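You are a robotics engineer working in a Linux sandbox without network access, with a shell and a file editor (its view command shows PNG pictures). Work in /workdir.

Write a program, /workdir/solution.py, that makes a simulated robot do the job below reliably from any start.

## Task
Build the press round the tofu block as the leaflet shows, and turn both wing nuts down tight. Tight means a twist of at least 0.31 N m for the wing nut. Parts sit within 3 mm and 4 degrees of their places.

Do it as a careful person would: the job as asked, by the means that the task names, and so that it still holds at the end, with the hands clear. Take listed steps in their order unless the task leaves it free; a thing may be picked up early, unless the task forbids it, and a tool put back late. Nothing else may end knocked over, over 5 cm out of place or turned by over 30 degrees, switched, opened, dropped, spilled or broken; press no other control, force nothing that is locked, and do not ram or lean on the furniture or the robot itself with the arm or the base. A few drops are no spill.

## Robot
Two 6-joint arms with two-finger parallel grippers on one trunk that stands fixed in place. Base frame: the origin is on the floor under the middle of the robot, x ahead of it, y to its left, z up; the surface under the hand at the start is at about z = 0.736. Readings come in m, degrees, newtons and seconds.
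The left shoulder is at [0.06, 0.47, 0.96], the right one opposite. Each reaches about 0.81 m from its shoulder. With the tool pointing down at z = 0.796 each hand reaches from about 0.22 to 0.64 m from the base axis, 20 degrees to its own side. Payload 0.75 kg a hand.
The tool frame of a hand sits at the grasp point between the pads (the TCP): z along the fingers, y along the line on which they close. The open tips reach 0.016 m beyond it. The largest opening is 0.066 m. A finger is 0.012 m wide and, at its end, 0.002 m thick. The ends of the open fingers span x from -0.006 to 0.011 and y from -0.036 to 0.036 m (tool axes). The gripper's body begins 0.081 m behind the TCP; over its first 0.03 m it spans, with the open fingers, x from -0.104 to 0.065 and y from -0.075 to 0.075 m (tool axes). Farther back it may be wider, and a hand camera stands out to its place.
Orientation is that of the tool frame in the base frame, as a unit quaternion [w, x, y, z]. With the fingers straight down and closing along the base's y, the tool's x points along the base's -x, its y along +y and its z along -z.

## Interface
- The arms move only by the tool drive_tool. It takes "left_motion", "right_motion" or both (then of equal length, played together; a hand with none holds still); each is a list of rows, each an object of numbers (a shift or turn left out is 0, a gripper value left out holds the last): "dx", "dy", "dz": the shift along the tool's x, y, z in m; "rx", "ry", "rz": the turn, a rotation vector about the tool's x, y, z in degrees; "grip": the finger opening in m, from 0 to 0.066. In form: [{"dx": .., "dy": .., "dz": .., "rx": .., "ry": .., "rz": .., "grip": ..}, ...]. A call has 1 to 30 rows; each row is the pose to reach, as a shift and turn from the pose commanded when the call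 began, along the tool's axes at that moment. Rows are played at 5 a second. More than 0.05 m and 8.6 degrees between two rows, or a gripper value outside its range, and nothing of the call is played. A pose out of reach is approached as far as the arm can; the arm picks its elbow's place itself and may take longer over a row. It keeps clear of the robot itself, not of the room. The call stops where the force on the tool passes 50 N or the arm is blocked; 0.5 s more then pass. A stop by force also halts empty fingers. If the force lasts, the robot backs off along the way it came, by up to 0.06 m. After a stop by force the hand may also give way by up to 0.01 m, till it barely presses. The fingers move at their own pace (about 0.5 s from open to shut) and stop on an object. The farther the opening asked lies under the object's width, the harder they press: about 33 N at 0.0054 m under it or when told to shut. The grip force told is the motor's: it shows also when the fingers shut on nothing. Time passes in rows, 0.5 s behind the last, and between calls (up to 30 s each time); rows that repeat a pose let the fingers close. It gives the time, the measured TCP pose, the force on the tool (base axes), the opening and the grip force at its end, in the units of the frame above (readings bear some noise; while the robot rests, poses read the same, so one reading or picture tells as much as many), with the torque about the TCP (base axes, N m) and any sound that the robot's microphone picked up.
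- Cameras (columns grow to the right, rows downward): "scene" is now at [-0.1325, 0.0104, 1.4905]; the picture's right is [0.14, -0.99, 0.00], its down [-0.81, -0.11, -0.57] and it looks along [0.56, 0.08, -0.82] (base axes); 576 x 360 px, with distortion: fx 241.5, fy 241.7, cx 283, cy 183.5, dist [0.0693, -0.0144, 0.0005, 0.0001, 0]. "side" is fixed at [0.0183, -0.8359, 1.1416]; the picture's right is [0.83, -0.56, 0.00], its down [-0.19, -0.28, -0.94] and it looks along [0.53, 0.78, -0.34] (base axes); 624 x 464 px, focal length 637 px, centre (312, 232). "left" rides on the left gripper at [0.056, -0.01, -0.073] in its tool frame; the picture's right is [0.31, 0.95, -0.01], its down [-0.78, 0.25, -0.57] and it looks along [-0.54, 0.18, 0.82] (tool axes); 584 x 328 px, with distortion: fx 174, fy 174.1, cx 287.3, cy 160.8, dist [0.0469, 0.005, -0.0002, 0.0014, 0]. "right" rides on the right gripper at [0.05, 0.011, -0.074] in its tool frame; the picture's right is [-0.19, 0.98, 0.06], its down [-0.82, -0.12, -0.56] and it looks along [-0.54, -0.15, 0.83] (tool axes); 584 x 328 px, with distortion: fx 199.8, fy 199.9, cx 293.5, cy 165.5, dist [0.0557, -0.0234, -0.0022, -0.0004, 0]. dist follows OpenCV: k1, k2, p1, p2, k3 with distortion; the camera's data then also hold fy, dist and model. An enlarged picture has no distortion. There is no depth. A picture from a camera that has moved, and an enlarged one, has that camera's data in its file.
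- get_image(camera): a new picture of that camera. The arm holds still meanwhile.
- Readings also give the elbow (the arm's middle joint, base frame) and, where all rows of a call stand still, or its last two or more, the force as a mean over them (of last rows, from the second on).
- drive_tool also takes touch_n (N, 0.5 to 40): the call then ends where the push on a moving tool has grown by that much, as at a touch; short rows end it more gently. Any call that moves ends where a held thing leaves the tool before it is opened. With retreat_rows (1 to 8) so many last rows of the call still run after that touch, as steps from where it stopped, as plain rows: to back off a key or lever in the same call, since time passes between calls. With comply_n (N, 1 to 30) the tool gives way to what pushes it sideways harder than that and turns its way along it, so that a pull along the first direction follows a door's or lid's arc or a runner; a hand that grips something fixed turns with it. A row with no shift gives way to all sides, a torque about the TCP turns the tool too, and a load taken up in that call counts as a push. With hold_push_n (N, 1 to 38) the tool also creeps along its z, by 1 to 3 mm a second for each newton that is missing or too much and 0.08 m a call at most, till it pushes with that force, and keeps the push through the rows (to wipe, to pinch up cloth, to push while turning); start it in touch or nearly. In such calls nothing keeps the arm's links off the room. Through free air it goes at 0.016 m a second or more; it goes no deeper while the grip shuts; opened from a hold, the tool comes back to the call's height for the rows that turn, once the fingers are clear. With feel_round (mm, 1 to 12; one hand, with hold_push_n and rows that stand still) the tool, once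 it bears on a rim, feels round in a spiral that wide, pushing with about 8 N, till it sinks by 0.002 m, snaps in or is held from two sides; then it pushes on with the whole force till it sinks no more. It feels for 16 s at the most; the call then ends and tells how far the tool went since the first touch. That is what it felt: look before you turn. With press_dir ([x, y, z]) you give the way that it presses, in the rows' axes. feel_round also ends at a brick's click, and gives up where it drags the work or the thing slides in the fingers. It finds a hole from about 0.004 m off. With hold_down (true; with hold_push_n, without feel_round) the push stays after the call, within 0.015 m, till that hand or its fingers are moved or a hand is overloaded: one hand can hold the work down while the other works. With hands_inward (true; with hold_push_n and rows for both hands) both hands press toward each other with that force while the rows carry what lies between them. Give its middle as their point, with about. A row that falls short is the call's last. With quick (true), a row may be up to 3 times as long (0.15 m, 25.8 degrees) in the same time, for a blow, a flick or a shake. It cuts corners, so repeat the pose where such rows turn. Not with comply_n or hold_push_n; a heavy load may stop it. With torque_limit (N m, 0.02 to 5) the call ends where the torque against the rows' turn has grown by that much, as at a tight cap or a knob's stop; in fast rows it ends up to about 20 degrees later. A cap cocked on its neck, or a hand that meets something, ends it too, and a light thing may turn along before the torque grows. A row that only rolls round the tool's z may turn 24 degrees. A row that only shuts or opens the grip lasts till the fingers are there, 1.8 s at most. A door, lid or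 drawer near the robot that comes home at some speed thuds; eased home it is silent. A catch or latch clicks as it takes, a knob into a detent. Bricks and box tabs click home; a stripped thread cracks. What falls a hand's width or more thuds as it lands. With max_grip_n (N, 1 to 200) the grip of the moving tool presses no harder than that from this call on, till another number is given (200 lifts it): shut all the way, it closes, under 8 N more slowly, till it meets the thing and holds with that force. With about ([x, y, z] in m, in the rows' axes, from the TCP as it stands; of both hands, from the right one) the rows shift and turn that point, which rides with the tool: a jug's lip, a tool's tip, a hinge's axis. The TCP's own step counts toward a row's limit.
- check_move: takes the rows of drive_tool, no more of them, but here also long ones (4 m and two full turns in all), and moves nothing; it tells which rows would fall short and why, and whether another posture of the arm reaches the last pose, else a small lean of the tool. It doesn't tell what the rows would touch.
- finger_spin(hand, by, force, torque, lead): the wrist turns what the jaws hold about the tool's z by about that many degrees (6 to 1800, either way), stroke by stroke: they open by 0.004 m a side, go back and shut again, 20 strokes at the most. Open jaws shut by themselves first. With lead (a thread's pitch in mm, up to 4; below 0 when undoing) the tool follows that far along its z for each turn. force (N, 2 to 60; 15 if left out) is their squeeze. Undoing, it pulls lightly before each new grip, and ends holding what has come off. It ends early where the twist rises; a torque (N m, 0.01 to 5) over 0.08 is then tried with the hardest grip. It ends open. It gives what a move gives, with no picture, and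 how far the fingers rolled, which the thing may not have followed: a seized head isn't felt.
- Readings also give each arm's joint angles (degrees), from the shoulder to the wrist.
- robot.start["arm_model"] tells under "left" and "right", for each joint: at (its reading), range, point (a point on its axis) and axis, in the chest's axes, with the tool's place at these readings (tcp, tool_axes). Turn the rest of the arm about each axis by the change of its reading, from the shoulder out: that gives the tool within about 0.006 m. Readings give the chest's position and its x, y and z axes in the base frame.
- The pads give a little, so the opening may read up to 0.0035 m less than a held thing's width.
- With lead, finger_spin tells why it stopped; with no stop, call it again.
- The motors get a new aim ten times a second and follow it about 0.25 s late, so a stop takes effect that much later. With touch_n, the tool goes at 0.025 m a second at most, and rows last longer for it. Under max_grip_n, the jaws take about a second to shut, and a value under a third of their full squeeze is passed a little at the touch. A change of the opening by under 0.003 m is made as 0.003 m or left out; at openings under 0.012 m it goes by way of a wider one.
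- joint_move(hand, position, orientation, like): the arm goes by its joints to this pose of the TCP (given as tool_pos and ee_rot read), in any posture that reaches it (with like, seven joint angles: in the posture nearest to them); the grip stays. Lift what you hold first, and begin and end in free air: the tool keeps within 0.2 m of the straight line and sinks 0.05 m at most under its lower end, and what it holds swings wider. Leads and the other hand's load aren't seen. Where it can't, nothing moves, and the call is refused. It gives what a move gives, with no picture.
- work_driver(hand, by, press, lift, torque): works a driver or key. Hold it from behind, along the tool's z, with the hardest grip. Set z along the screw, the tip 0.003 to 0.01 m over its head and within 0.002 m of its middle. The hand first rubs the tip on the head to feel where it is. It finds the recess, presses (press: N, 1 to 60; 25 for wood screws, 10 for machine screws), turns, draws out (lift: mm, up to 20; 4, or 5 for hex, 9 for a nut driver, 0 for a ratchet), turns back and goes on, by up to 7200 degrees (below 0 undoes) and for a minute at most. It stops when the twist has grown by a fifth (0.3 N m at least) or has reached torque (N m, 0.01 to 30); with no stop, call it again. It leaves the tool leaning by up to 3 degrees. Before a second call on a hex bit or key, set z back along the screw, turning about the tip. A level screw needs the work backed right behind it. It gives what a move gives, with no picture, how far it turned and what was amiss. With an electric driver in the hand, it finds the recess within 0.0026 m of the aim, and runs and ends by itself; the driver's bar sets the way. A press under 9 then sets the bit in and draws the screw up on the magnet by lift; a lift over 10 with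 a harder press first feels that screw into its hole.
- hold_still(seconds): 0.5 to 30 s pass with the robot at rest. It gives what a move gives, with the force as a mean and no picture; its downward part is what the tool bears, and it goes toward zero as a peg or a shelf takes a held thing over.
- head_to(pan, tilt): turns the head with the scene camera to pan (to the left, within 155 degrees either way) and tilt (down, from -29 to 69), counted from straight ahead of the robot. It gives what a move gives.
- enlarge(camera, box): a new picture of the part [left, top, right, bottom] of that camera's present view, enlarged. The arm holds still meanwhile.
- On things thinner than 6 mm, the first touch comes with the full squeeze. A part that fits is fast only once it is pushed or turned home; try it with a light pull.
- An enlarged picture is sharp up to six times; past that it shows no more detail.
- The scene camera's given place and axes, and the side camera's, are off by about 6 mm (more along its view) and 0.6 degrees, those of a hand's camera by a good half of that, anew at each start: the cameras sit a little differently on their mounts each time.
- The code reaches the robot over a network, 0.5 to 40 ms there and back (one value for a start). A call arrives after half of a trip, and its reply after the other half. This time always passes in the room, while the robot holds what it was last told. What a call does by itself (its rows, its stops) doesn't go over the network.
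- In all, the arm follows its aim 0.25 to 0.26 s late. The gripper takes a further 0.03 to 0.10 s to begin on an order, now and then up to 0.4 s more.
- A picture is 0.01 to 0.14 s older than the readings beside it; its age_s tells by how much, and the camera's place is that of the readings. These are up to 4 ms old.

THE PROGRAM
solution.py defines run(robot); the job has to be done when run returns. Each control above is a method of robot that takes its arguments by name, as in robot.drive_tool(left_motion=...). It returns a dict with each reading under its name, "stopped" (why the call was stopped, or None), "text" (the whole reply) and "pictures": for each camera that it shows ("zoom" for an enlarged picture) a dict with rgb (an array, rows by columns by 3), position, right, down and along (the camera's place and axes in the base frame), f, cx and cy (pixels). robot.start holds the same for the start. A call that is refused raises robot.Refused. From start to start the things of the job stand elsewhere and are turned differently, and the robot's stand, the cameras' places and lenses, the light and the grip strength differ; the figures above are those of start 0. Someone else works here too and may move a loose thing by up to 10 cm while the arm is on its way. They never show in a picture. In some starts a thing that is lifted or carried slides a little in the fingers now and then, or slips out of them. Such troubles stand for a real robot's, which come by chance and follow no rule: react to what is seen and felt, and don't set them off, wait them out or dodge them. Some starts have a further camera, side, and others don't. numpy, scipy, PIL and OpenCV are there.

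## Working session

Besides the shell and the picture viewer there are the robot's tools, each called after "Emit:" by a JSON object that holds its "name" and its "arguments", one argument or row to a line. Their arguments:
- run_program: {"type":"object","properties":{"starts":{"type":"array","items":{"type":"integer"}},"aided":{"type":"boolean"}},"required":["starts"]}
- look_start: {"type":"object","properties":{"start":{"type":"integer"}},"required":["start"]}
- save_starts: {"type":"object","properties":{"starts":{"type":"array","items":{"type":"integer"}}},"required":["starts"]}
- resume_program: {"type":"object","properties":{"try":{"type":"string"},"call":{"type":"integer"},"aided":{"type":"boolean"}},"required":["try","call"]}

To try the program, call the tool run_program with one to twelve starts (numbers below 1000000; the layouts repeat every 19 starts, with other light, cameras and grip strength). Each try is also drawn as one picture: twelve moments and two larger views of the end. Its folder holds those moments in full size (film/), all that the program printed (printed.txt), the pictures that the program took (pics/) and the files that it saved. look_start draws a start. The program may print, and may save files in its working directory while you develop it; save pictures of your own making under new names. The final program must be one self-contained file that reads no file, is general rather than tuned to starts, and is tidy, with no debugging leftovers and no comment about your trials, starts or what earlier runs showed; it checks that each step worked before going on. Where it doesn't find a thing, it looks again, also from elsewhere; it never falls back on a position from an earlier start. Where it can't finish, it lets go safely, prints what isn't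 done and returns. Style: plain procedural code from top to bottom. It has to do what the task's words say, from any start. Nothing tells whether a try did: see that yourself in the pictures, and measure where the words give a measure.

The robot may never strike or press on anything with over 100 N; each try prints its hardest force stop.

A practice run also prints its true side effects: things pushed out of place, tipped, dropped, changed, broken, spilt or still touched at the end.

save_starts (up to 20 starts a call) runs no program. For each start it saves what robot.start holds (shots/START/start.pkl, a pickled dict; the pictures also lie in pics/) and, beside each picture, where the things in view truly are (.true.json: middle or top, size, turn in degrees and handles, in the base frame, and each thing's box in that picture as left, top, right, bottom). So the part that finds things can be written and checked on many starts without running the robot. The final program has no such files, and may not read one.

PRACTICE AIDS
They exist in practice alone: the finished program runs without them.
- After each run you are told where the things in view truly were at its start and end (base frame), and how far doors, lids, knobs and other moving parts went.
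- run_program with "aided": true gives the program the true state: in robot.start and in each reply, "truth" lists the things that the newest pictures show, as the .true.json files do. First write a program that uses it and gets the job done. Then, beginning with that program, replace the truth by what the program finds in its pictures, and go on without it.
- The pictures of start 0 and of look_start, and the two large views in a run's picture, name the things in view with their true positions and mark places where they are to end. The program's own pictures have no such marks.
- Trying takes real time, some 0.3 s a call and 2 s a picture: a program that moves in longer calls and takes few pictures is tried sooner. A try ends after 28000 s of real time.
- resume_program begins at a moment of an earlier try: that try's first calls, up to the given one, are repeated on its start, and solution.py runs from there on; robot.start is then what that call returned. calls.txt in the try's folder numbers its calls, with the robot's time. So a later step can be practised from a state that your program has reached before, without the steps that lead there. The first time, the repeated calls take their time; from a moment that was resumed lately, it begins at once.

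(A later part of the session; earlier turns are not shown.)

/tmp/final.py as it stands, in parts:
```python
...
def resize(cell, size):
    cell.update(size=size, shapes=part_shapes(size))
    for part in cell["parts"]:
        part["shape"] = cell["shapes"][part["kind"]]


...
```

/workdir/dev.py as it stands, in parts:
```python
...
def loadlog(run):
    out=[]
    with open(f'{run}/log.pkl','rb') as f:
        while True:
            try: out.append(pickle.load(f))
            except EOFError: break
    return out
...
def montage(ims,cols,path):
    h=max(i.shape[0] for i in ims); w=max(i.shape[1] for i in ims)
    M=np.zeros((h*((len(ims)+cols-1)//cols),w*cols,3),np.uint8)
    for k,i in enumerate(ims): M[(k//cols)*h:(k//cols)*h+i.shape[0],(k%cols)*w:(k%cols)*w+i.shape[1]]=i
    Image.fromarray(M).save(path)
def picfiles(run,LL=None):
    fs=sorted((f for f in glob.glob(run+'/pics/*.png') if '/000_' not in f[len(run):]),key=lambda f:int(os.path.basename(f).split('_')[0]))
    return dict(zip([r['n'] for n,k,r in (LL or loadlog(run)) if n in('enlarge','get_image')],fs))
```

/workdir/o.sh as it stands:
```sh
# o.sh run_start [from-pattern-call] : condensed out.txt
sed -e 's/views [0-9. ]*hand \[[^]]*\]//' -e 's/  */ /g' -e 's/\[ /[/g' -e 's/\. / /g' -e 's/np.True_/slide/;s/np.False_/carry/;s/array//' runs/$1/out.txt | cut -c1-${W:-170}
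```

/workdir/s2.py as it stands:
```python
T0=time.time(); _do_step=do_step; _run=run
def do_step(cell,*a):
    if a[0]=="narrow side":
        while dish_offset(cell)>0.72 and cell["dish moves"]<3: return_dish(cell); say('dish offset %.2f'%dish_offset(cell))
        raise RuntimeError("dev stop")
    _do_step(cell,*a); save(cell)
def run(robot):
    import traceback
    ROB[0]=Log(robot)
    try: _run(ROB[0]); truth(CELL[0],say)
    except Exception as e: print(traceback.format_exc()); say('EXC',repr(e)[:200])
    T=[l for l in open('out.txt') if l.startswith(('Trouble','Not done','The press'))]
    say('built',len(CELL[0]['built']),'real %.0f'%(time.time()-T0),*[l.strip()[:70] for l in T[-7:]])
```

Emit:
{"name": "run_program", "arguments": {
  "starts": [29,48,67,86,32],
  "aided": true
}}

```text
start 29: the program ran to its end; ended at 965 s after 424 calls; force stops 0; side effects: none; picture: runs/048_start29/film.png
truly, at the start (base frame, m): press base middle [0.472, -0.052, 0.817], turned -98.0 degrees; tofu block middle [0.672, -0.08, 0.768], turned 94.0 degrees; narrow side board middle [0.422, 0.201, 0.753], turned -109.0 degrees; narrow side board middle [0.48, 0.222, 0.753], turned -90.0 degrees; wide end board middle [0.471, -0.232, 0.764], turned 9.0 degrees; wide end board middle [0.466, -0.267, 0.764], turned 2.0 degrees; wide side board middle [0.557, 0.189, 0.764], turned -62.0 degrees; wide side board middle [0.635, 0.194, 0.764], turned -90.0 degrees; narrow end board middle [0.562, -0.327, 0.753], turned -8.0 degrees; narrow end board middle [0.435, -0.393, 0.753], turned 15.0 degrees; pressing plate middle [0.684, -0.242, 0.761], turned -84.0 degrees; cross bar middle [0.696, 0.25, 0.752], turned -82.0 degrees; press collar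 middle [0.578, 0.349, 0.748], turned -81.0 degrees; press collar middle [0.549, 0.432, 0.748], turned -125.0 degrees; wing nut middle [0.577, -0.407, 0.753], turned -70.0 degrees; wing nut middle [0.677, -0.363, 0.753], turned -103.0 degrees
truly, at the end (base frame, m): press base middle [0.35, -0.035, 0.817], turned -90.0 degrees; tofu block middle [0.609, -0.093, 0.768], turned 75.0 degrees; narrow side board middle [0.422, 0.201, 0.753], turned -109.0 degrees; narrow side board middle [0.48, 0.222, 0.753], turned -90.0 degrees; wide end board middle [0.471, -0.232, 0.764], turned 9.0 degrees; wide end board middle [0.466, -0.267, 0.764], turned 2.0 degrees; wide side board middle [0.557, 0.189, 0.764], turned -62.0 degrees; wide side board middle [0.635, 0.194, 0.764], turned -90.0 degrees; narrow end board middle [0.562, -0.327, 0.753], turned -8.0 degrees; narrow end board middle [0.435, -0.393, 0.753], turned 15.0 degrees; pressing plate middle [0.684, -0.242, 0.761], turned -84.0 degrees; cross bar middle [0.696, 0.25, 0.752], turned -82.0 degrees; press collar middle [0.578, 0.349, 0.748], turned -81.0 degrees; press collar middle [0.549, 0.432, 0.748], turned -125.0 degrees; wing nut middle [0.577, -0.407, 0.753], turned -70.0 degrees; wing nut middle [0.677, -0.363, 0.753], turned -103.0 degrees
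   TRUE yaw -90.0
built 0 real 907 Trouble: stopped in row 13 (right hand): the held thing left the tool; Trouble: the tofu has shifted. Trouble: the tofu has shifted. Trouble: the tofu has shifted. Trouble: the tofu has shifted. Trouble: the tofu has shifted. Not done: tofu, narrow side, wide end, wide side, narrow end, plate, b

start 48: the program ran to its end; ended at 1101 s after 499 calls; force stops 0; side effects: none; picture: runs/048_start48/film.png
truly, at the start (base frame, m): press base middle [0.472, -0.052, 0.817], turned -98.0 degrees; tofu block middle [0.671, -0.08, 0.768], turned 94.0 degrees; narrow side board middle [0.422, 0.201, 0.753], turned -109.0 degrees; narrow side board middle [0.48, 0.222, 0.753], turned -90.0 degrees; wide end board middle [0.471, -0.232, 0.764], turned 9.0 degrees; wide end board middle [0.466, -0.267, 0.764], turned 2.0 degrees; wide side board middle [0.557, 0.189, 0.764], turned -62.0 degrees; wide side board middle [0.635, 0.194, 0.764], turned -90.0 degrees; narrow end board middle [0.562, -0.327, 0.753], turned -8.0 degrees; narrow end board middle [0.435, -0.393, 0.753], turned 15.0 degrees; pressing plate middle [0.684, -0.242, 0.761], turned -84.0 degrees; cross bar middle [0.696, 0.25, 0.752], turned -82.0 degrees; press collar middle [0.578, 0.349, 0.748], turned -81.0 degrees; press collar middle [0.549, 0.432, 0.748], turned -125.0 degrees; wing nut middle [0.577, -0.407, 0.753], turned -70.0 degrees; wing nut middle [0.677, -0.363, 0.753], turned -103.0 degrees
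truly, at the end (base frame, m): press base middle [0.351, -0.032, 0.817], turned -89.0 degrees; tofu block middle [0.351, -0.031, 0.792], turned 91.0 degrees; narrow side board middle [0.422, 0.201, 0.753], turned -109.0 degrees; narrow side board middle [0.48, 0.222, 0.753], turned -90.0 degrees; wide end board middle [0.471, -0.232, 0.764], turned 9.0 degrees; wide end board middle [0.466, -0.267, 0.764], turned 2.0 degrees; wide side board middle [0.557, 0.189, 0.764], turned -62.0 degrees; wide side board middle [0.635, 0.194, 0.764], turned -90.0 degrees; narrow end board middle [0.562, -0.327, 0.753], turned -8.0 degrees; narrow end board middle [0.435, -0.393, 0.753], turned 15.0 degrees; pressing plate middle [0.598, -0.237, 0.761], turned -84.0 degrees; cross bar middle [0.696, 0.25, 0.752], turned -82.0 degrees; press collar middle [0.578, 0.349, 0.748], turned -81.0 degrees; press collar middle [0.549, 0.432, 0.748], turned -125.0 degrees; wing nut middle [0.577, -0.407, 0.753], turned -70.0 degrees; wing nut middle [0.677, -0.363, 0.753], turned -103.0 degrees
dish offset 0.19
EXC RuntimeError('dev stop')
built 1 real 954 Trouble: the fingers did not get round the dish. Trouble: stopped in row 19 (right hand): the held thing left the tool;

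start 67: the program ran to its end; ended at 2195 s after 927 calls; force stops 0; side effects: none; picture: runs/048_start67/film.png
truly, at the start (base frame, m): press base middle [0.472, -0.052, 0.817], turned -98.0 degrees; tofu block middle [0.671, -0.08, 0.768], turned 94.0 degrees; narrow side board middle [0.422, 0.201, 0.753], turned -109.0 degrees; narrow side board middle [0.48, 0.222, 0.753], turned -90.0 degrees; wide end board middle [0.471, -0.232, 0.764], turned 9.0 degrees; wide end board middle [0.466, -0.267, 0.764], turned 2.0 degrees; wide side board middle [0.557, 0.189, 0.764], turned -62.0 degrees; wide side board middle [0.635, 0.194, 0.764], turned -90.0 degrees; narrow end board middle [0.562, -0.327, 0.753], turned -8.0 degrees; narrow end board middle [0.435, -0.393, 0.753], turned 15.0 degrees; pressing plate middle [0.684, -0.242, 0.761], turned -84.0 degrees; cross bar middle [0.696, 0.25, 0.752], turned -82.0 degrees; press collar middle [0.578, 0.349, 0.748], turned -81.0 degrees; press collar middle [0.549, 0.432, 0.748], turned -125.0 degrees; wing nut middle [0.577, -0.407, 0.753], turned -70.0 degrees; wing nut middle [0.677, -0.363, 0.753], turned -103.0 degrees
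truly, at the end (base frame, m): press base middle [0.35, -0.03, 0.817], turned -89.0 degrees; tofu block middle [0.664, -0.08, 0.768], turned 91.0 degrees; narrow side board middle [0.422, 0.201, 0.753], turned -109.0 degrees; narrow side board middle [0.48, 0.222, 0.753], turned -90.0 degrees; wide end board middle [0.471, -0.232, 0.764], turned 9.0 degrees; wide end board middle [0.466, -0.267, 0.764], turned 2.0 degrees; wide side board middle [0.557, 0.189, 0.764], turned -62.0 degrees; wide side board middle [0.635, 0.194, 0.764], turned -90.0 degrees; narrow end board middle [0.562, -0.327, 0.753], turned -8.0 degrees; narrow end board middle [0.435, -0.393, 0.753], turned 15.0 degrees; pressing plate middle [0.684, -0.242, 0.761], turned -84.0 degrees; cross bar middle [0.696, 0.25, 0.752], turned -82.0 degrees; press collar middle [0.578, 0.349, 0.748], turned -81.0 degrees; press collar middle [0.549, 0.432, 0.748], turned -125.0 degrees; wing nut middle [0.577, -0.407, 0.753], turned -70.0 degrees; wing nut middle [0.677, -0.363, 0.753], turned -103.0 degrees
   TRUE yaw -89.0
built 0 real 1825 Trouble: the tofu could not be brought within reach. Trouble: the dish is not where it was. Trouble: the dish has shifted. Trouble: the tofu could not be brought within reach. Trouble: the dish is not where it was. Trouble: the tofu could not be brought within reach. Not done: tofu, narrow side, wide end, wide side, narrow end, plate, b

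start 86: the program ran to its end; ended at 374 s after 170 calls; force stops 0; side effects: none; picture: runs/048_start86/film.png
truly, at the start (base frame, m): press base middle [0.472, -0.052, 0.817], turned -98.0 degrees; tofu block middle [0.671, -0.08, 0.768], turned 94.0 degrees; narrow side board middle [0.422, 0.201, 0.753], turned -109.0 degrees; narrow side board middle [0.48, 0.222, 0.753], turned -90.0 degrees; wide end board middle [0.471, -0.232, 0.764], turned 9.0 degrees; wide end board middle [0.466, -0.267, 0.764], turned 2.0 degrees; wide side board middle [0.557, 0.189, 0.764], turned -62.0 degrees; wide side board middle [0.635, 0.194, 0.764], turned -90.0 degrees; narrow end board middle [0.562, -0.327, 0.753], turned -8.0 degrees; narrow end board middle [0.435, -0.393, 0.753], turned 15.0 degrees; pressing plate middle [0.684, -0.242, 0.761], turned -84.0 degrees; cross bar middle [0.696, 0.25, 0.752], turned -82.0 degrees; press collar middle [0.578, 0.349, 0.748], turned -81.0 degrees; press collar middle [0.549, 0.432, 0.748], turned -125.0 degrees; wing nut middle [0.577, -0.407, 0.753], turned -70.0 degrees; wing nut middle [0.677, -0.363, 0.753], turned -103.0 degrees
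truly, at the end (base frame, m): press base middle [0.35, -0.035, 0.817], turned -89.0 degrees; tofu block middle [0.35, -0.034, 0.792], turned 91.0 degrees; narrow side board middle [0.422, 0.201, 0.753], turned -109.0 degrees; narrow side board middle [0.48, 0.222, 0.753], turned -90.0 degrees; wide end board middle [0.471, -0.232, 0.764], turned 9.0 degrees; wide end board middle [0.466, -0.267, 0.764], turned 2.0 degrees; wide side board middle [0.557, 0.189, 0.764], turned -62.0 degrees; wide side board middle [0.635, 0.194, 0.764], turned -90.0 degrees; narrow end board middle [0.562, -0.327, 0.753], turned -8.0 degrees; narrow end board middle [0.435, -0.393, 0.753], turned 15.0 degrees; pressing plate middle [0.684, -0.242, 0.761], turned -84.0 degrees; cross bar middle [0.696, 0.25, 0.752], turned -82.0 degrees; press collar middle [0.578, 0.349, 0.748], turned -81.0 degrees; press collar middle [0.549, 0.432, 0.748], turned -125.0 degrees; wing nut middle [0.577, -0.407, 0.753], turned -70.0 degrees; wing nut middle [0.677, -0.363, 0.753], turned -103.0 degrees
dish offset 0.06
EXC RuntimeError('dev stop')
built 1 real 407

start 32: the program ran to its end; ended at 340 s after 162 calls; force stops 0; side effects: none; picture: runs/048_start32/film.png
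truly, at the start (base frame, m): press base middle [0.489, -0.04, 0.813], turned -99.0 degrees; tofu block middle [0.704, -0.099, 0.771], turned 97.0 degrees; narrow side board middle [0.369, 0.066, 0.757], turned -61.0 degrees; narrow side board middle [0.48, 0.195, 0.757], turned -125.0 degrees; wide end board middle [0.597, -0.202, 0.767], turned 16.0 degrees; wide end board middle [0.425, -0.282, 0.767], turned 0.0 degrees; wide side board middle [0.573, 0.209, 0.767], turned -80.0 degrees; wide side board middle [0.607, 0.206, 0.767], turned -78.0 degrees; narrow end board middle [0.511, -0.334, 0.757], turned -13.0 degrees; narrow end board middle [0.44, -0.232, 0.757], turned 1.0 degrees; pressing plate middle [0.709, -0.248, 0.764], turned -101.0 degrees; cross bar middle [0.672, 0.166, 0.756], turned -96.0 degrees; press collar middle [0.679, 0.321, 0.753], turned -76.0 degrees; press collar middle [0.492, 0.37, 0.753], turned -61.0 degrees; wing nut middle [0.516, -0.444, 0.757], turned -43.0 degrees; wing nut middle [0.636, -0.356, 0.757], turned -78.0 degrees
truly, at the end (base frame, m): press base middle [0.348, -0.037, 0.813], turned -89.0 degrees; tofu block middle [0.347, -0.037, 0.791], turned 90.0 degrees; narrow side board middle [0.371, 0.177, 0.757], turned -61.0 degrees; narrow side board middle [0.48, 0.195, 0.757], turned -125.0 degrees; wide end board middle [0.597, -0.203, 0.767], turned 16.0 degrees; wide end board middle [0.425, -0.282, 0.767], turned 0.0 degrees; wide side board middle [0.573, 0.209, 0.767], turned -80.0 degrees; wide side board middle [0.607, 0.206, 0.767], turned -78.0 degrees; narrow end board middle [0.511, -0.334, 0.757], turned -13.0 degrees; narrow end board middle [0.44, -0.232, 0.757], turned 1.0 degrees; pressing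 plate middle [0.709, -0.248, 0.764], turned -101.0 degrees; cross bar middle [0.672, 0.166, 0.756], turned -96.0 degrees; press collar middle [0.679, 0.321, 0.753], turned -76.0 degrees; press collar middle [0.492, 0.37, 0.753], turned -61.0 degrees; wing nut middle [0.516, -0.444, 0.757], turned -43.0 degrees; wing nut middle [0.636, -0.356, 0.757], turned -78.0 degrees
dish offset 0.24
EXC RuntimeError('dev stop')
built 1 real 343
```

```bash
cd /workdir && cp final_a.txt solution.py; for s in 29 67; do echo == $s; W=135 ./o.sh 048_start$s | grep -v "centre\|sink\|INSPECT\|opened\|TRUE\|checkpoint\|look base\|search\| grip " | awk '/look/{k=$1; if(k==p){last=$0; next} if(last)print last; last=""; p=k; print; next} {if(last)print last; last=""; print}' | head -48; done
```

```text
== 29
 review
 dish [0.76, 0.7, 0.67, 0.86, 0.8, 0.79, 0.65, 0.56, 0.78, 0.52, 0.78, 0.81]
PLAN dish 12.3 right at [-28 41 7.] tilt 24 lean -22 w3 o13 (slide, ([-99.8, 8.1, 0 , 0 , 0 , -45 ]))
 [61] look dish m 0.71/128 moved [-1.2 0.8 0 0 0 -0.7]
 [61] look dish m 0.39/114 moved [-1.3 0.1 0 0 0 -7.3]
 pick miss [0.4 -0.1 0.9 0.3 -0.4 0 ] opening 0.3 of 2.97
 review tofu 0.70 [0 0 0.] LOST dish 0.70 [0 0 0.]
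 near tofu 0.82/328 [683.7 -87.6 25.7] [93.8 0 0 ]
 [91] NEAR tofu [688 -88 757.7] True
 dish [0.06, 0.67, 0.72, 0.67, 0.83, 0.72, 0.78, 0.62, 0.56, 0.52, 0.55, 0.75, 0.81]
PLAN dish 11.0 right at [-27 40 7.] tilt 24 lean -22 w3 o13 (slide, ([-97.9, 8.4, 0 , 0 , 0 , -45 ]))
 [97] look dish m 0.72/109 moved [-0.8 0.9 0 0 0 1 ]
 [97] look dish m 0.79/116 moved [1.2 -35.5 0 0 0 -1.8]
 pick miss [-0.1 1 -1 0.3 -0.1 -0.2] opening 0.3 of 2.91
 review tofu 0.70 [0 0 0.] LOST dish 0.70 [0 0 0.]
 near tofu 0.82/330 [683.7 -87.6 25.7] [93.7 0 0 ]
 [124] NEAR tofu [688 -88 757.7] True
 dish [0.06, 0.69, 0.71, 0.68, 0.81, 0.73, 0.79, 0.61, 0.56, 0.53, 0.54, 0.75, 0.81]
PLAN dish 11.5 right at [-27 40 7.] tilt 24 lean -22 w3 o13 (slide, ([-97.9, 8.1, 0 , 0 , 0 , -45 ]))
 [130] look dish m 0.73/107 moved [-1.3 1.2 0 0 0 0.5]
 [130] look dish m 0.43/120 moved [-1.3 0.1 0 0 0 -6.2]
 pick miss [-0.4 0.1 -0.7 -0.5 0.1 0.2] opening 0.0 of 2.91
 review tofu 0.70 [0 0 0.] LOST dish 0.70 [0 0 0.]
 near tofu 0.82/335 [681.4 -87.7 25.7] [93.3 0 0 ]
 [161] NEAR tofu [680 -88 757.7] True
 dish [0.08, 0.78, 0.59, 0.59, 0.78, 0.67, 0.72, 0.56, 0.54, 0.51, 0.51, 0.51, 0.76]
PLAN dish 11.5 right at [-27 40 7.] tilt 24 lean -22 w3 o13 (slide, ([-98.5, 9.7, 0 , 0 , 0 , -45 ]))
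 [167] look dish m 0.65/116 moved [-4.4 -3.9 0 0 0 2.1]
 [167] look dish m 0.73/119 moved [0 -31.4 0 0 0 -2.8]
 pick miss [0.9 0.3 -0.5 0 -0.3 -0.2] opening 0.0 of 2.91
 review tofu 0.70 [0 0 0.] LOST dish 0.70 [0 0 0.]
 near tofu 0.82/324 [681.3 -87.7 25.7] [93.4 0 0 ]
 [196] NEAR tofu [680 -88 757.7] True
 dish [0.08, 0.57, 0.6, 0.53, 0.78, 0.67, 0.7, 0.57, 0.53, 0.5, 0.52, 0.51, 0.75]
PLAN dish 11.5 right at [-27 40 7.] tilt 24 lean -22 w3 o13 (slide, ([-98.6, 9.6, 0 , 0 , 0 , -45 ]))
 [202] look dish m 0.73/124 moved [-1.6 0.2 0 0 0 -1.7]
 [202] look dish m 0.75/116 moved [-0.5 -31 0 0 0 -3 ]
 pick miss [0.2 0.8 -1.1 0.5 -0.1 0.4] opening 0.0 of 2.91
 review tofu 0.70 [0 0 0.] LOST dish 0.70 [0 0 0.]
 near tofu 0.82/327 [681.4 -87.7 25.7] [93.4 0 0 ]
 [231] NEAR tofu [680 -88 757.7] True
 dish [0.06, 0.57, 0.57, 0.52, 0.66, 0.67, 0.71, 0.57, 0.54, 0.51, 0.52, 0.51, 0.75]
PLAN dish 12.7 right at [0 40 7.] tilt 24 lean -22 w3 o13 (slide, ([-99.1, -14.2, 0 , 0 , 0 , -30 ]))
 [237] look dish m 0.72/97 moved [-3.9 4.6 0 0 0 -0.4]
 [237] look dish m 0.83/96 moved [-1.3 -31.3 0 0 0 -4.7]
 pick miss [0.2 0.4 -0.8 0.3 -0.4 0.1] opening 0.0 of 2.91
 review tofu 0.70 [0 0 0.] LOST dish 0.70 [0 0 0.]
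 near tofu 0.86/342 [677.6 -86.1 25.3] [-87 -0.1 177.6]
== 67
 review
 dish [0.7, 0.51, 0.49, 0.52, 0.48, 0.66, 0.48, 0.37, 0.55, 0.48, 0.54, 0.79]
PLAN dish 9.8 right at [0 42 8.] tilt 24 lean -22 w3 o13 (slide, ([-114.8, -31 , 0 , 0 , 0 , -45 ]))
 [61] look dish m 0.77/101 moved [1.3 0.2 0 0 0 1.3]
 [61] look dish m 0.32/117 moved [0.4 -1.8 0 0 0 -5.9]
 pick miss [0.8 -0.2 1 -0.2 -0.2 -0 ] opening 0.0 of 3.0300000000000007
 review tofu 0.70 [0 0 0.] LOST dish 0.70 [0 0 0.]
 near tofu 0.85/396 [674.1 -96.4 25.6] [93 0 0.]
 [89] NEAR tofu [676 -96 757.6] True
 dish [0.0, 0.7, 0.68, 0.68, 0.51, 0.77, 0.65, 0.5, 0.38, 0.49, 0.46, 0.53, 0.54]
PLAN dish 10.3 right at [-28 41 7.] tilt 24 lean -22 w3 o13 (slide, ([-114.9, -31.2, 0 , 0 , 0 , -45 ]))
 [95] look dish m 0.75/123 moved [0.6 -0.9 0 0 0 0.7]
 [95] look dish m 0.70/120 moved [2.3 -33.9 0 0 0 -1.4]
 pick miss [-0.9 -0.3 -2.3 0.2 0.1 0.3] opening 0.0 of 2.97
 review tofu 0.70 [0 0 0.] LOST dish 0.70 [0 0 0.]
 near tofu 0.86/396 [674.2 -96.4 25.6] [93.1 0 0 ]
 [125] NEAR tofu [676 -96 757.6] True
 dish [0.0, 0.69, 0.66, 0.67, 0.71, 0.71, 0.7, 0.5, 0.53, 0.45, 0.46, 0.54, 0.44]
PLAN dish 10.2 right at [-27 40 7.] tilt 24 lean -22 w3 o13 (slide, ([-116.2, -30.8, 0 , 0 , 0 , -45 ]))
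 [131] look dish m 0.72/120 moved [-0.3 -0.7 0 0 0 1.9]
 [131] look dish m 0.73/113 moved [1.5 -30.7 0 0 0 -0.3]
 pick miss [-1 0.5 -0.7 -0.3 0.5 -0.4] opening 0.0 of 2.91
 review tofu 0.70 [0 0 0.] LOST dish 0.70 [0 0 0.]
 near tofu 0.85/400 [674.4 -96.2 25.6] [93.1 0 0 ]
 [161] NEAR tofu [676 -96 757.6] True
 dish [0.0, 0.67, 0.65, 0.65, 0.73, 0.75, 0.68, 0.47, 0.55, 0.53, 0.46, 0.53, 0.54]
PLAN dish 10.3 right at [-27 40 7.] tilt 24 lean -22 w3 o13 (slide, ([-116.5, -31 , 0 , 0 , 0 , -45 ]))
 [167] look dish m 0.69/118 moved [-1.9 -0.6 0 0 0 3.1]
 [167] look dish m 0.68/109 moved [0.8 -31.5 0 0 0 -3.9]
 pick miss [-0.7 -0.3 -0.2 -0.3 0.1 0.3] opening 0.0 of 2.91
 review tofu 0.70 [0 0 0.] LOST dish 0.70 [0 0 0.]
 near tofu 0.86/392 [674.4 -96.2 25.6] [93.1 0 0 ]
 [197] NEAR tofu [676 -96 757.6] True
 dish [0.0, 0.68, 0.67, 0.45, 0.71, 0.76, 0.63, 0.44, 0.57, 0.47, 0.46, 0.49, 0.44]
PLAN dish 10.2 right at [-28 41 7.] tilt 24 lean -22 w3 o13 (slide, ([-115.2, -31.4, 0 , 0 , 0 , -45 ]))
 [203] look dish m 0.76/119 moved [0.5 -1.1 0 0 0 0.7]
 [203] look dish m 0.42/111 moved [0.4 -4.8 0 0 0 -6.1]
 pick miss [-0.2 0.5 0.2 0.3 0.2 0.3] opening 0.0 of 2.97
 review tofu 0.70 [0 0 0.] LOST dish 0.70 [0 0 0.]
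 near tofu 0.85/399 [674.3 -96.3 25.6] [93.1 0 0 ]
 [231] NEAR tofu [676 -96 757.6] True
 dish [0.0, 0.68, 0.67, 0.67, 0.73, 0.74, 0.66, 0.49, 0.55, 0.48, 0.46, 0.54, 0.54]
PLAN dish 10.2 right at [-28 41 7.] tilt 24 lean -22 w3 o13 (slide, ([-115 , -31.2, 0 , 0 , 0 , -45 ]))
 [237] look dish m 0.76/128 moved [0.7 -0.9 0 0 0 0.6]
 [237] look dish m 0.73/123 moved [2.9 -34 0 0 0 -1.8]
 pick miss [0.8 0.4 -0.1 0.2 -0.1 -0 ] opening 0.0 of 2.97
 review tofu 0.70 [0 0 0.] LOST dish 0.70 [0 0 0.]
 near tofu 0.85/396 [674.3 -96.2 25.6] [93.2 0 0 ]
```

```bash
cd /workdir && W=150 ./o.sh 048_start29 | grep -v "centre\|sink\|INSPECT\|opened\|TRUE\|checkpoint\|look base\|search\| grip " | tail -26 | head -16; echo; W=150 ./o.sh 048_start86 | grep -A12 "PLAN dish" | grep -v look | head -12; export PYTHONPATH=$PYTHONPATH:/workdir; python - <<'EOF'
from dev import *
L=loadlog('runs/048_start67'); P=picfiles('runs/048_start67',L)
ims=[]
for n in (60,61):
    im=np.array(Image.open(P[n]).convert('RGB')); ims.append(cv2.resize(im,(900,int(900*im.shape[0]/im.shape[1])),interpolation=cv2.INTER_CUBIC))
montage(ims,2,'/tmp/m.png')
EOF
```

```text
PLAN tofu 2.5 right at [11 0 13.] tilt 34 lean 0 w54 o66 
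 [340] look tofu m 0.97/144 moved [0.5 -0 0.5 0.4 1.9 0.2]
Trouble: the tofu has shifted.
 review dish 0.70 [0 0 0.]
 near tofu 0.94/336 [620.7 -100.1 24.9] [75.1 0 -0.7]
 [358] NEAR tofu [620 -100 763.1] True
 dish [0.25, 0.64, 0.63, 0.65, 0.86, 0.86, 0.88, 0.79, 0.65, 0.53, 0.54, 0.49, 0.5]
PLAN tofu 3.1 right at [11 0 13.] tilt 34 lean 0 w54 o66 
 [367] look tofu m 0.96/142 moved [0.4 -0 0.6 0.3 1.7 0.2]
Trouble: the tofu has shifted.
 review dish 0.70 [0 0 0.]
 near tofu 0.94/334 [620.7 -100.2 24.8] [75.1 -0 -0.8]
 [385] NEAR tofu [620 -100 763.1] True
 dish [0.21, 0.64, 0.62, 0.65, 0.84, 0.85, 0.87, 0.77, 0.63, 0.54, 0.52, 0.48, 0.49]
PLAN tofu 3.7 right at [11 0 13.] tilt 34 lean 0 w54 o66 
 [394] look tofu m 0.97/143 moved [0.4 0 0.8 0.5 2 0.2]

PLAN dish 14.2 right at [-27 40 7.] tilt 24 lean -22 w3 o13 (slide, ([-127 , -82.2, 0 , 0 , 0 , 60 ]))
 centre [0.8 -0.3 2 0.2 0.3 -0 ] 0.8
 sink 1.9 [-0.8 -0.2 1.8 0.1 0.6 0.3]
 sink -0.3 [-0.3 0.1 1.6 0.2 0.4 0.3]
 sink -2.5 [0.8 0.7 1.7 0.4 -0 0.3]
 centre [0.8 0.7 1.7 0.4 -0 0.3] 1.1
 pick miss [-0.8 -0.7 -1.7 -0.4 0 -0.3] opening 0.7 of 2.91
 opened 16.400000000000002
 review tofu 0.70 [0 0 0.] LOST dish 0.70 [0 0 0.]
--
PLAN dish 9.3 right at [74 24 8.] tilt -0 lean -42 w3 o13 (slide, ([-108.8, -2.4, 0 , 0 , 0 , -15 ]))
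 centre [-0.7 -1 -1.3 -0.3 0.4 -0.1] 1.3
```

View /workdir/runs/048_start67/look095_1.jpg

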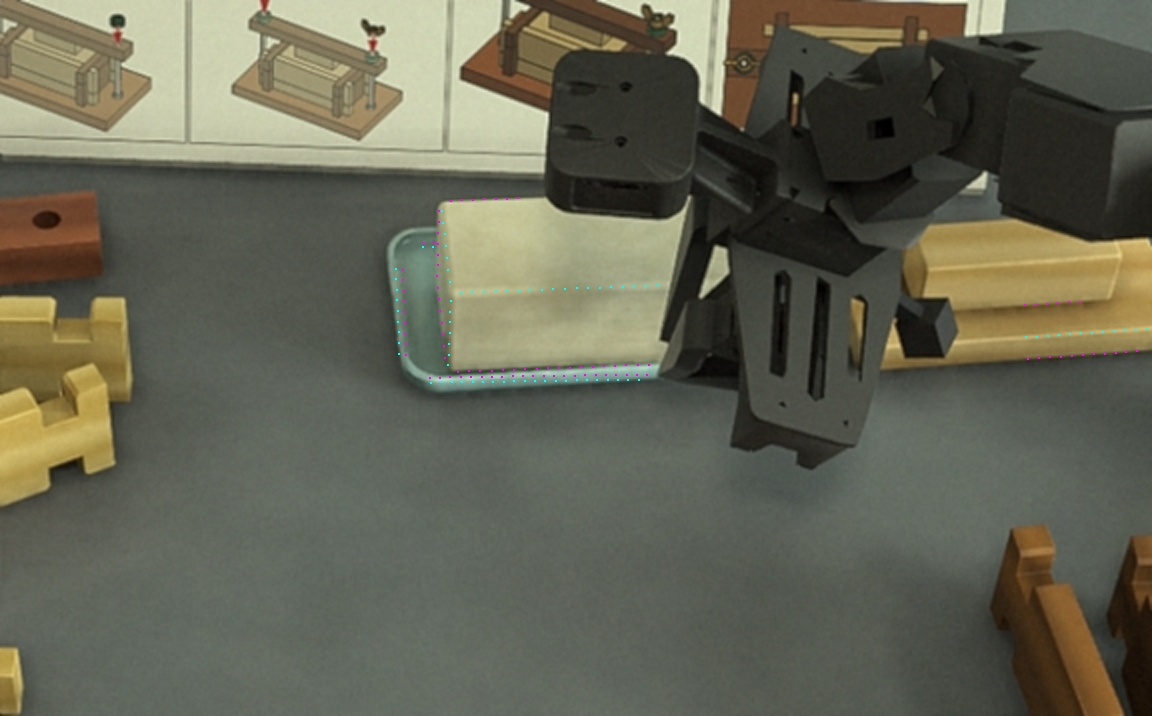

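```bash
cd /workdir && ls && wc -l src/*.py && cat src/i_steps.py
```

```text
ba.py
build.py
cr.py
d1.py
dev.py
devlog.py
dv.py
ed.py
f.py
final.py
final_a.txt
fz.py
hs.py
ins.py
jd.py
jl.py
jr.py
lint.py
lr.py
m.py
mc.py
mont.py
mt.py
n.py
nh.py
nl.sh
nq.py
o.sh
p.py
pc.py
pd.py
pe.py
pics
pl.py
runs
s.py
s2.py
shots
sim.py
sk.py
solution.py
src
start0
t1.py
t10.py
t11.py
t12.py
t13.py
t14.py
t15.py
t16.py
t17.py
t2.py
t3.py
t4.py
t5.py
t6.py
t7.py
t8.py
t9.py
th.py
tr.py
tt.py
tz.py
which.py
x1.py
x2.py
x3.py
x4.py
x5.py
x6.py
zs.py
   104 src/a_geometry.py
   240 src/b_shapes.py
   305 src/c_vision.py
   138 src/d_search.py
   100 src/e_kinematics.py
   213 src/f_motion.py
   439 src/g_look.py
   375 src/h_plan.py
   186 src/i_steps.py
    62 src/j_base.py
   284 src/k_build.py
   263 src/l_nuts.py
   119 src/n_run.py
  2828 total
# ---------------------------------------------------------------- taking a part and setting it down

def grip_force(cell, part):
    """The tofu is held gently, and a little harder after each grip on it that failed."""
    failures = sum(kind == "tofu" for kind, _ in cell["failed grips"])
    return min(9 + 1.5 * failures, 12) if part["kind"] == "tofu" else 200


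def part_ends(part):
    return np.array([-X, X]) * 0.8 * part["shape"]["corners"][:, 0].max()


def load_ends(arm):
    return carry_points(arm["hold"], part_ends(arm["held"]))


def see_load(cell, arm, factor=1):
    """Sees how the load sits in the fingers now; factor widens the search. Tells whether it was seen.

    How far off a small part is hardly shows, so it is taken to slide mainly along the fingers.
    """
    part, tool = arm["held"], hand_pose(arm)
    if part["kind"] == "tofu":
        part["shape"] = finished(tofu_shape(np.clip(arm["opening"] / cell["size"], 40, 50)), cell["size"])
    part["pose"] = tool @ arm["hold"]
    sideways = 1.5 * MM if part["shape"]["span"] > 0.03 else 0.25 * MM * factor
    spread = factor * np.r_[sideways, 0.5 * MM, 1.5 * MM, 1 * DEG, 2.5 * DEG, 0.7 * DEG]
    seen = arm["opening"] > 1.5 * MM and look(cell, arm, part, spread, tool[:3, :3], carry_points(tool, Z * 0.012))
    arm["hold"] = inverse(hand_pose(arm)) @ part["pose"]
    return seen


def look_at_lying(cell, arm, part):
    """Sees where a part lies. Its turn doesn't show if it is round, and is then left as it was."""
    before, shape = dict(part), part["shape"]
    spread, axes = np.r_[3 * MM, 3 * MM, 0, 0, 0, 3 * DEG], part["pose"][:3, :3]
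    if axes[2, 2] < 1 - 1e-9:
        spread = np.r_[1, 1, 1, 1 / shape["top"], 1 / shape["span"], 1 / shape["span"]] * 1.5 * MM
    if not look(cell, arm, part, spread, axes):
        raise Failed(f"the {part['kind']} is not where it was")
    if part["kind"] == "collar":
        part["pose"] = part["pose"] @ turn(Z * yaw_of(inverse(part["pose"]) @ before["pose"]))
    if length(centre_of(part) - centre_of(before)) > 0.01:
        raise Failed(f"the {part['kind']} has been moved")


def close_round(cell, arm, part, grip, force):
    """Comes down from above the part and shuts the fingers on it."""
    goal, tips = part["pose"] @ grip["pose"], FINGERTIP + np.array([-Y, Y]) * grip["opening"] / 2
    for tolerance in (2.8 * MM, 4 * MM):
        line_up(cell, arm, shift(Z * min(grip["depth"] + 8 * MM, HOVER - 3 * MM)) @ goal, tips, 1.5 * MM)
        step_to(cell, arm, shift(Z * 5 * MM) @ goal, tips)
        sink(cell, arm, goal, tips, 1.2 * MM)
        centre(cell, arm, goal, tips, 1.2 * MM, 0.5)
        miss = difference(hand_pose(arm), goal)
        if length(miss[:3]) < tolerance:
            break
    else:
        raise Failed(f"the fingers did not get round the {part['kind']}")
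    set_grip(cell, arm, 0, force)
    print('   pick miss', miss / U6, 'opening', arm["opening"] / MM, 'of', grip["width"] / MM)
    if arm["opening"] < 0.8 * grip["width"] - 4 * MM:
        raise Failed(f"the fingers missed the {part['kind']}")
    arm.update(held=part, hold=inverse(hand_pose(arm)) @ part["pose"], taken_from=part["pose"])


def drawn_off(pose, height):
    """The tool's pose when the fingers have slid upward along their faces."""
    return shift(height * (Z - pose[2, 1] * pose[:3, 1])) @ pose


def take_hold(cell, arm, part, grip, force):
    """Grips the part where it lies. The dish is approached from aside, well clear of the tofu's top."""
    park(cell, arm)
    arm["grip"], cell["last grips"], goal = grip["opening"], [(part, grip["pose"])], part["pose"] @ grip["pose"]
    travel(cell, arm, joints_for(arm, drawn_off(goal, HOVER) if part["kind"] == "dish" else shift(Z * HOVER) @ goal))
    look_at_lying(cell, arm, part)
    if not len(pick_options(cell, arm, part, subset(grip, None))["cost"]):
        raise Failed(f"the {part['kind']} has shifted")
    close_round(cell, arm, part, grip, force)


def check_load(cell, arm, factor=1):
    """Looks at the load, and fails if it has slid so far that the fingers barely have it."""
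    if not see_load(cell, arm, factor):
        raise Failed(f"the {arm['held']['kind']} is not seen in the fingers")
    if carry_points(arm["taken_from"] @ inverse(arm["hold"]), FINGERTIP)[2] > arm["shallowest"]:
        raise Failed(f"the {arm['held']['kind']} has slid in the fingers")


def pick_up(cell, arm, part, grip):
    take_hold(cell, arm, part, grip, grip_force(cell, part))
    arm["hold"] = inverse(grip["settled"]) @ grip["pose"] @ arm["hold"]
    arm["shallowest"] = carry_points(part["pose"] @ grip["pose"], FINGERTIP)[2] + 0.5 * grip["depth"] + 2 * MM
    rise(cell, arm)
    forget_error(arm, LOCAL, 3)
    check_load(cell, arm, 2)


def let_go(cell, arm, hover=HOVER):
    """Stops pressing, opens the fingers as far as there is room, and draws them off along their faces."""
    part, pose = arm["held"], hand_pose(arm)
    slack = np.minimum(arm["command"], arm["joints"] + leads(arm, arm["joints"]).mean(0))
    play(cell, [(arm, [np.where(np.arange(6) == 1, slack, arm["command"])])])
    if part:
        part.update(pose=pose @ arm["hold"], shape=cell["shapes"].get(part["kind"], part["shape"]))
    openings = np.clip(arm["opening"] + np.r_[9, 26, 16, 12, 7] * MM, 0.013, OPEN)
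    set_grip(cell, arm, openings[room_costs(arm, np.array([pose] * 5), openings, obstacles(cell), 0.012).argmin()])
    arm["held"] = None
    print('      opened', arm['opening'] / MM)
    move_straight(cell, arm, drawn_off(pose, hover), 5 * MM)
    forget_error(arm, LOCAL, 3)


def set_down(cell, arm, spot):
    travel(cell, arm, np.clip(joints_for(arm, shift(Z * HOVER) @ spot @ inverse(arm["hold"])), LOWEST, HIGHEST))
    see_load(cell, arm, 2)
    goal, ends = spot @ inverse(arm["hold"]), load_ends(arm)
    line_up(cell, arm, shift(Z * 8 * MM) @ goal, ends, 2 * MM)
    sink(cell, arm, goal, ends, 0)
    let_go(cell, arm)


def free_spot(cell, arm, near):
    """Where to leave the load near that pose, the tofu on its dish, and whether it comes to stand there."""
    part, tool, best = arm["held"], inverse(arm["hold"]), (np.inf, arm["taken_from"], False)
    rests, extras = rest_options(arm, part, tool[None], np.array([arm["opening"]]), 65)
    for (extra, rest), yaw in itertools.product(sorted(zip(extras[:, 0], rests), key=lambda pair: pair[0]), (0, np.pi)):
        if extra + 2 < best[0]:
            part["pose"] = level_pose(np.r_[near[:2, 3], 0], yaw_of(near) + yaw) @ rest
            on_dish = [dish["pose"] @ level_pose(Z * (DISH_FLOOR * MM - TABLE), yaw) @ rest
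                       for dish in parts_of(cell, "dish") if part["kind"] == "tofu"]
            spots = np.reshape(on_dish + list(free_motions(cell, [part]) @ part["pose"]), (-1, 4, 4))
            costs = extra + hand_costs(arm, spots @ tool, arm["opening"] + 0.01, obstacles(cell, part), 7 * MM)
            costs[1:] += 20 * len(on_dish)
            costs += np.linalg.norm((spots - near)[:, :2, ::3], axis=1) @ [0.3, 3] * (10 if near[2, 2] > 0.9 else 1)
            best = min([best] + [(cost, spot, extra < 10) for cost, spot in zip(costs, spots)], key=lambda one: one[0])
    print('   spot', best[0], best[2], (best[1][:3, 3] - Z * TABLE) / MM, Rotation.from_matrix(best[1][:3, :3]).as_euler('ZYX') / DEG)
    return best[1:]


def put_away(cell, arm, near):
    part = arm["held"]
    spot, stands = free_spot(cell, arm, near)
    set_down(cell, arm, spot)
    if stands:
        spot = level_pose(np.r_[spot[:2, 3], lowest(part["shape"], spot)], yaw_of(spot))
    part["pose"] = shift((centre_of(part) - centre_of(dict(part, pose=spot))) * [1, 1, 0]) @ spot


def stage(cell, plan):
    """Slides or carries a part to another spot on the table."""
    arm, part, grip, spot = plan["arm"], plan["part"], plan["grip"], plan["spot"]
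    if plan["slide"]:
        take_hold(cell, arm, part, grip, min(grip_force(cell, part), 20))
        part.setdefault("home", part["pose"])
        offsets = [inverse(part["pose"]) @ other["pose"] for other in plan["group"]]
        follow(cell, [(arm, joints_for(arm, shift(Z * MM) @ plan["tools"]))], 6 * MM, False)
        let_go(cell, arm)
        slide = twist(difference(spot, part["pose"]) * [1, 1, 0, 0, 0, 1], spot[:3, 3])
        set_poses(plan["group"], slide @ spot @ offsets)
    else:
        pick_up(cell, arm, part, grip)
        put_away(cell, arm, spot)
    review(cell)


def drag(cell, plan):
    """Presses the shut fingers on a part and draws it nearer."""
    arm, part = plan["arm"], plan["part"]
    park(cell, arm)
    arm["grip"], touch = 0.0, inverse(part["pose"]) @ plan["tool"]
    cell["last grips"] = [(part, touch)]
    travel(cell, arm, joints_for(arm, shift(Z * 0.015) @ plan["tool"]))
    look_at_lying(cell, arm, part)
    goal = part["pose"] @ touch
    line_up(cell, arm, shift(Z * 7 * MM) @ goal, [FINGERTIP], 1.5 * MM)
    sink(cell, arm, goal, [FINGERTIP], -2 * MM)
    step_to(cell, arm, hand_pose(arm), [FINGERTIP], False, 0.027 * length((goal[:3, 3] - arm["shoulder"])[:2]) ** 2)
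    print('   pressing', difference(goal, hand_pose(arm)) / U6, cell['robot'].last[arm['side'] + '_contact_force'])
    path = straight_path(arm, plan["drag"] @ hand_pose(arm))
    follow(cell, [(arm, path + np.eye(6)[1] * 1.2 * DEG)], 4 * MM, False)
    part["pose"] = plan["drag"] @ part["pose"]
    rise(cell, arm)
    review(cell)
```

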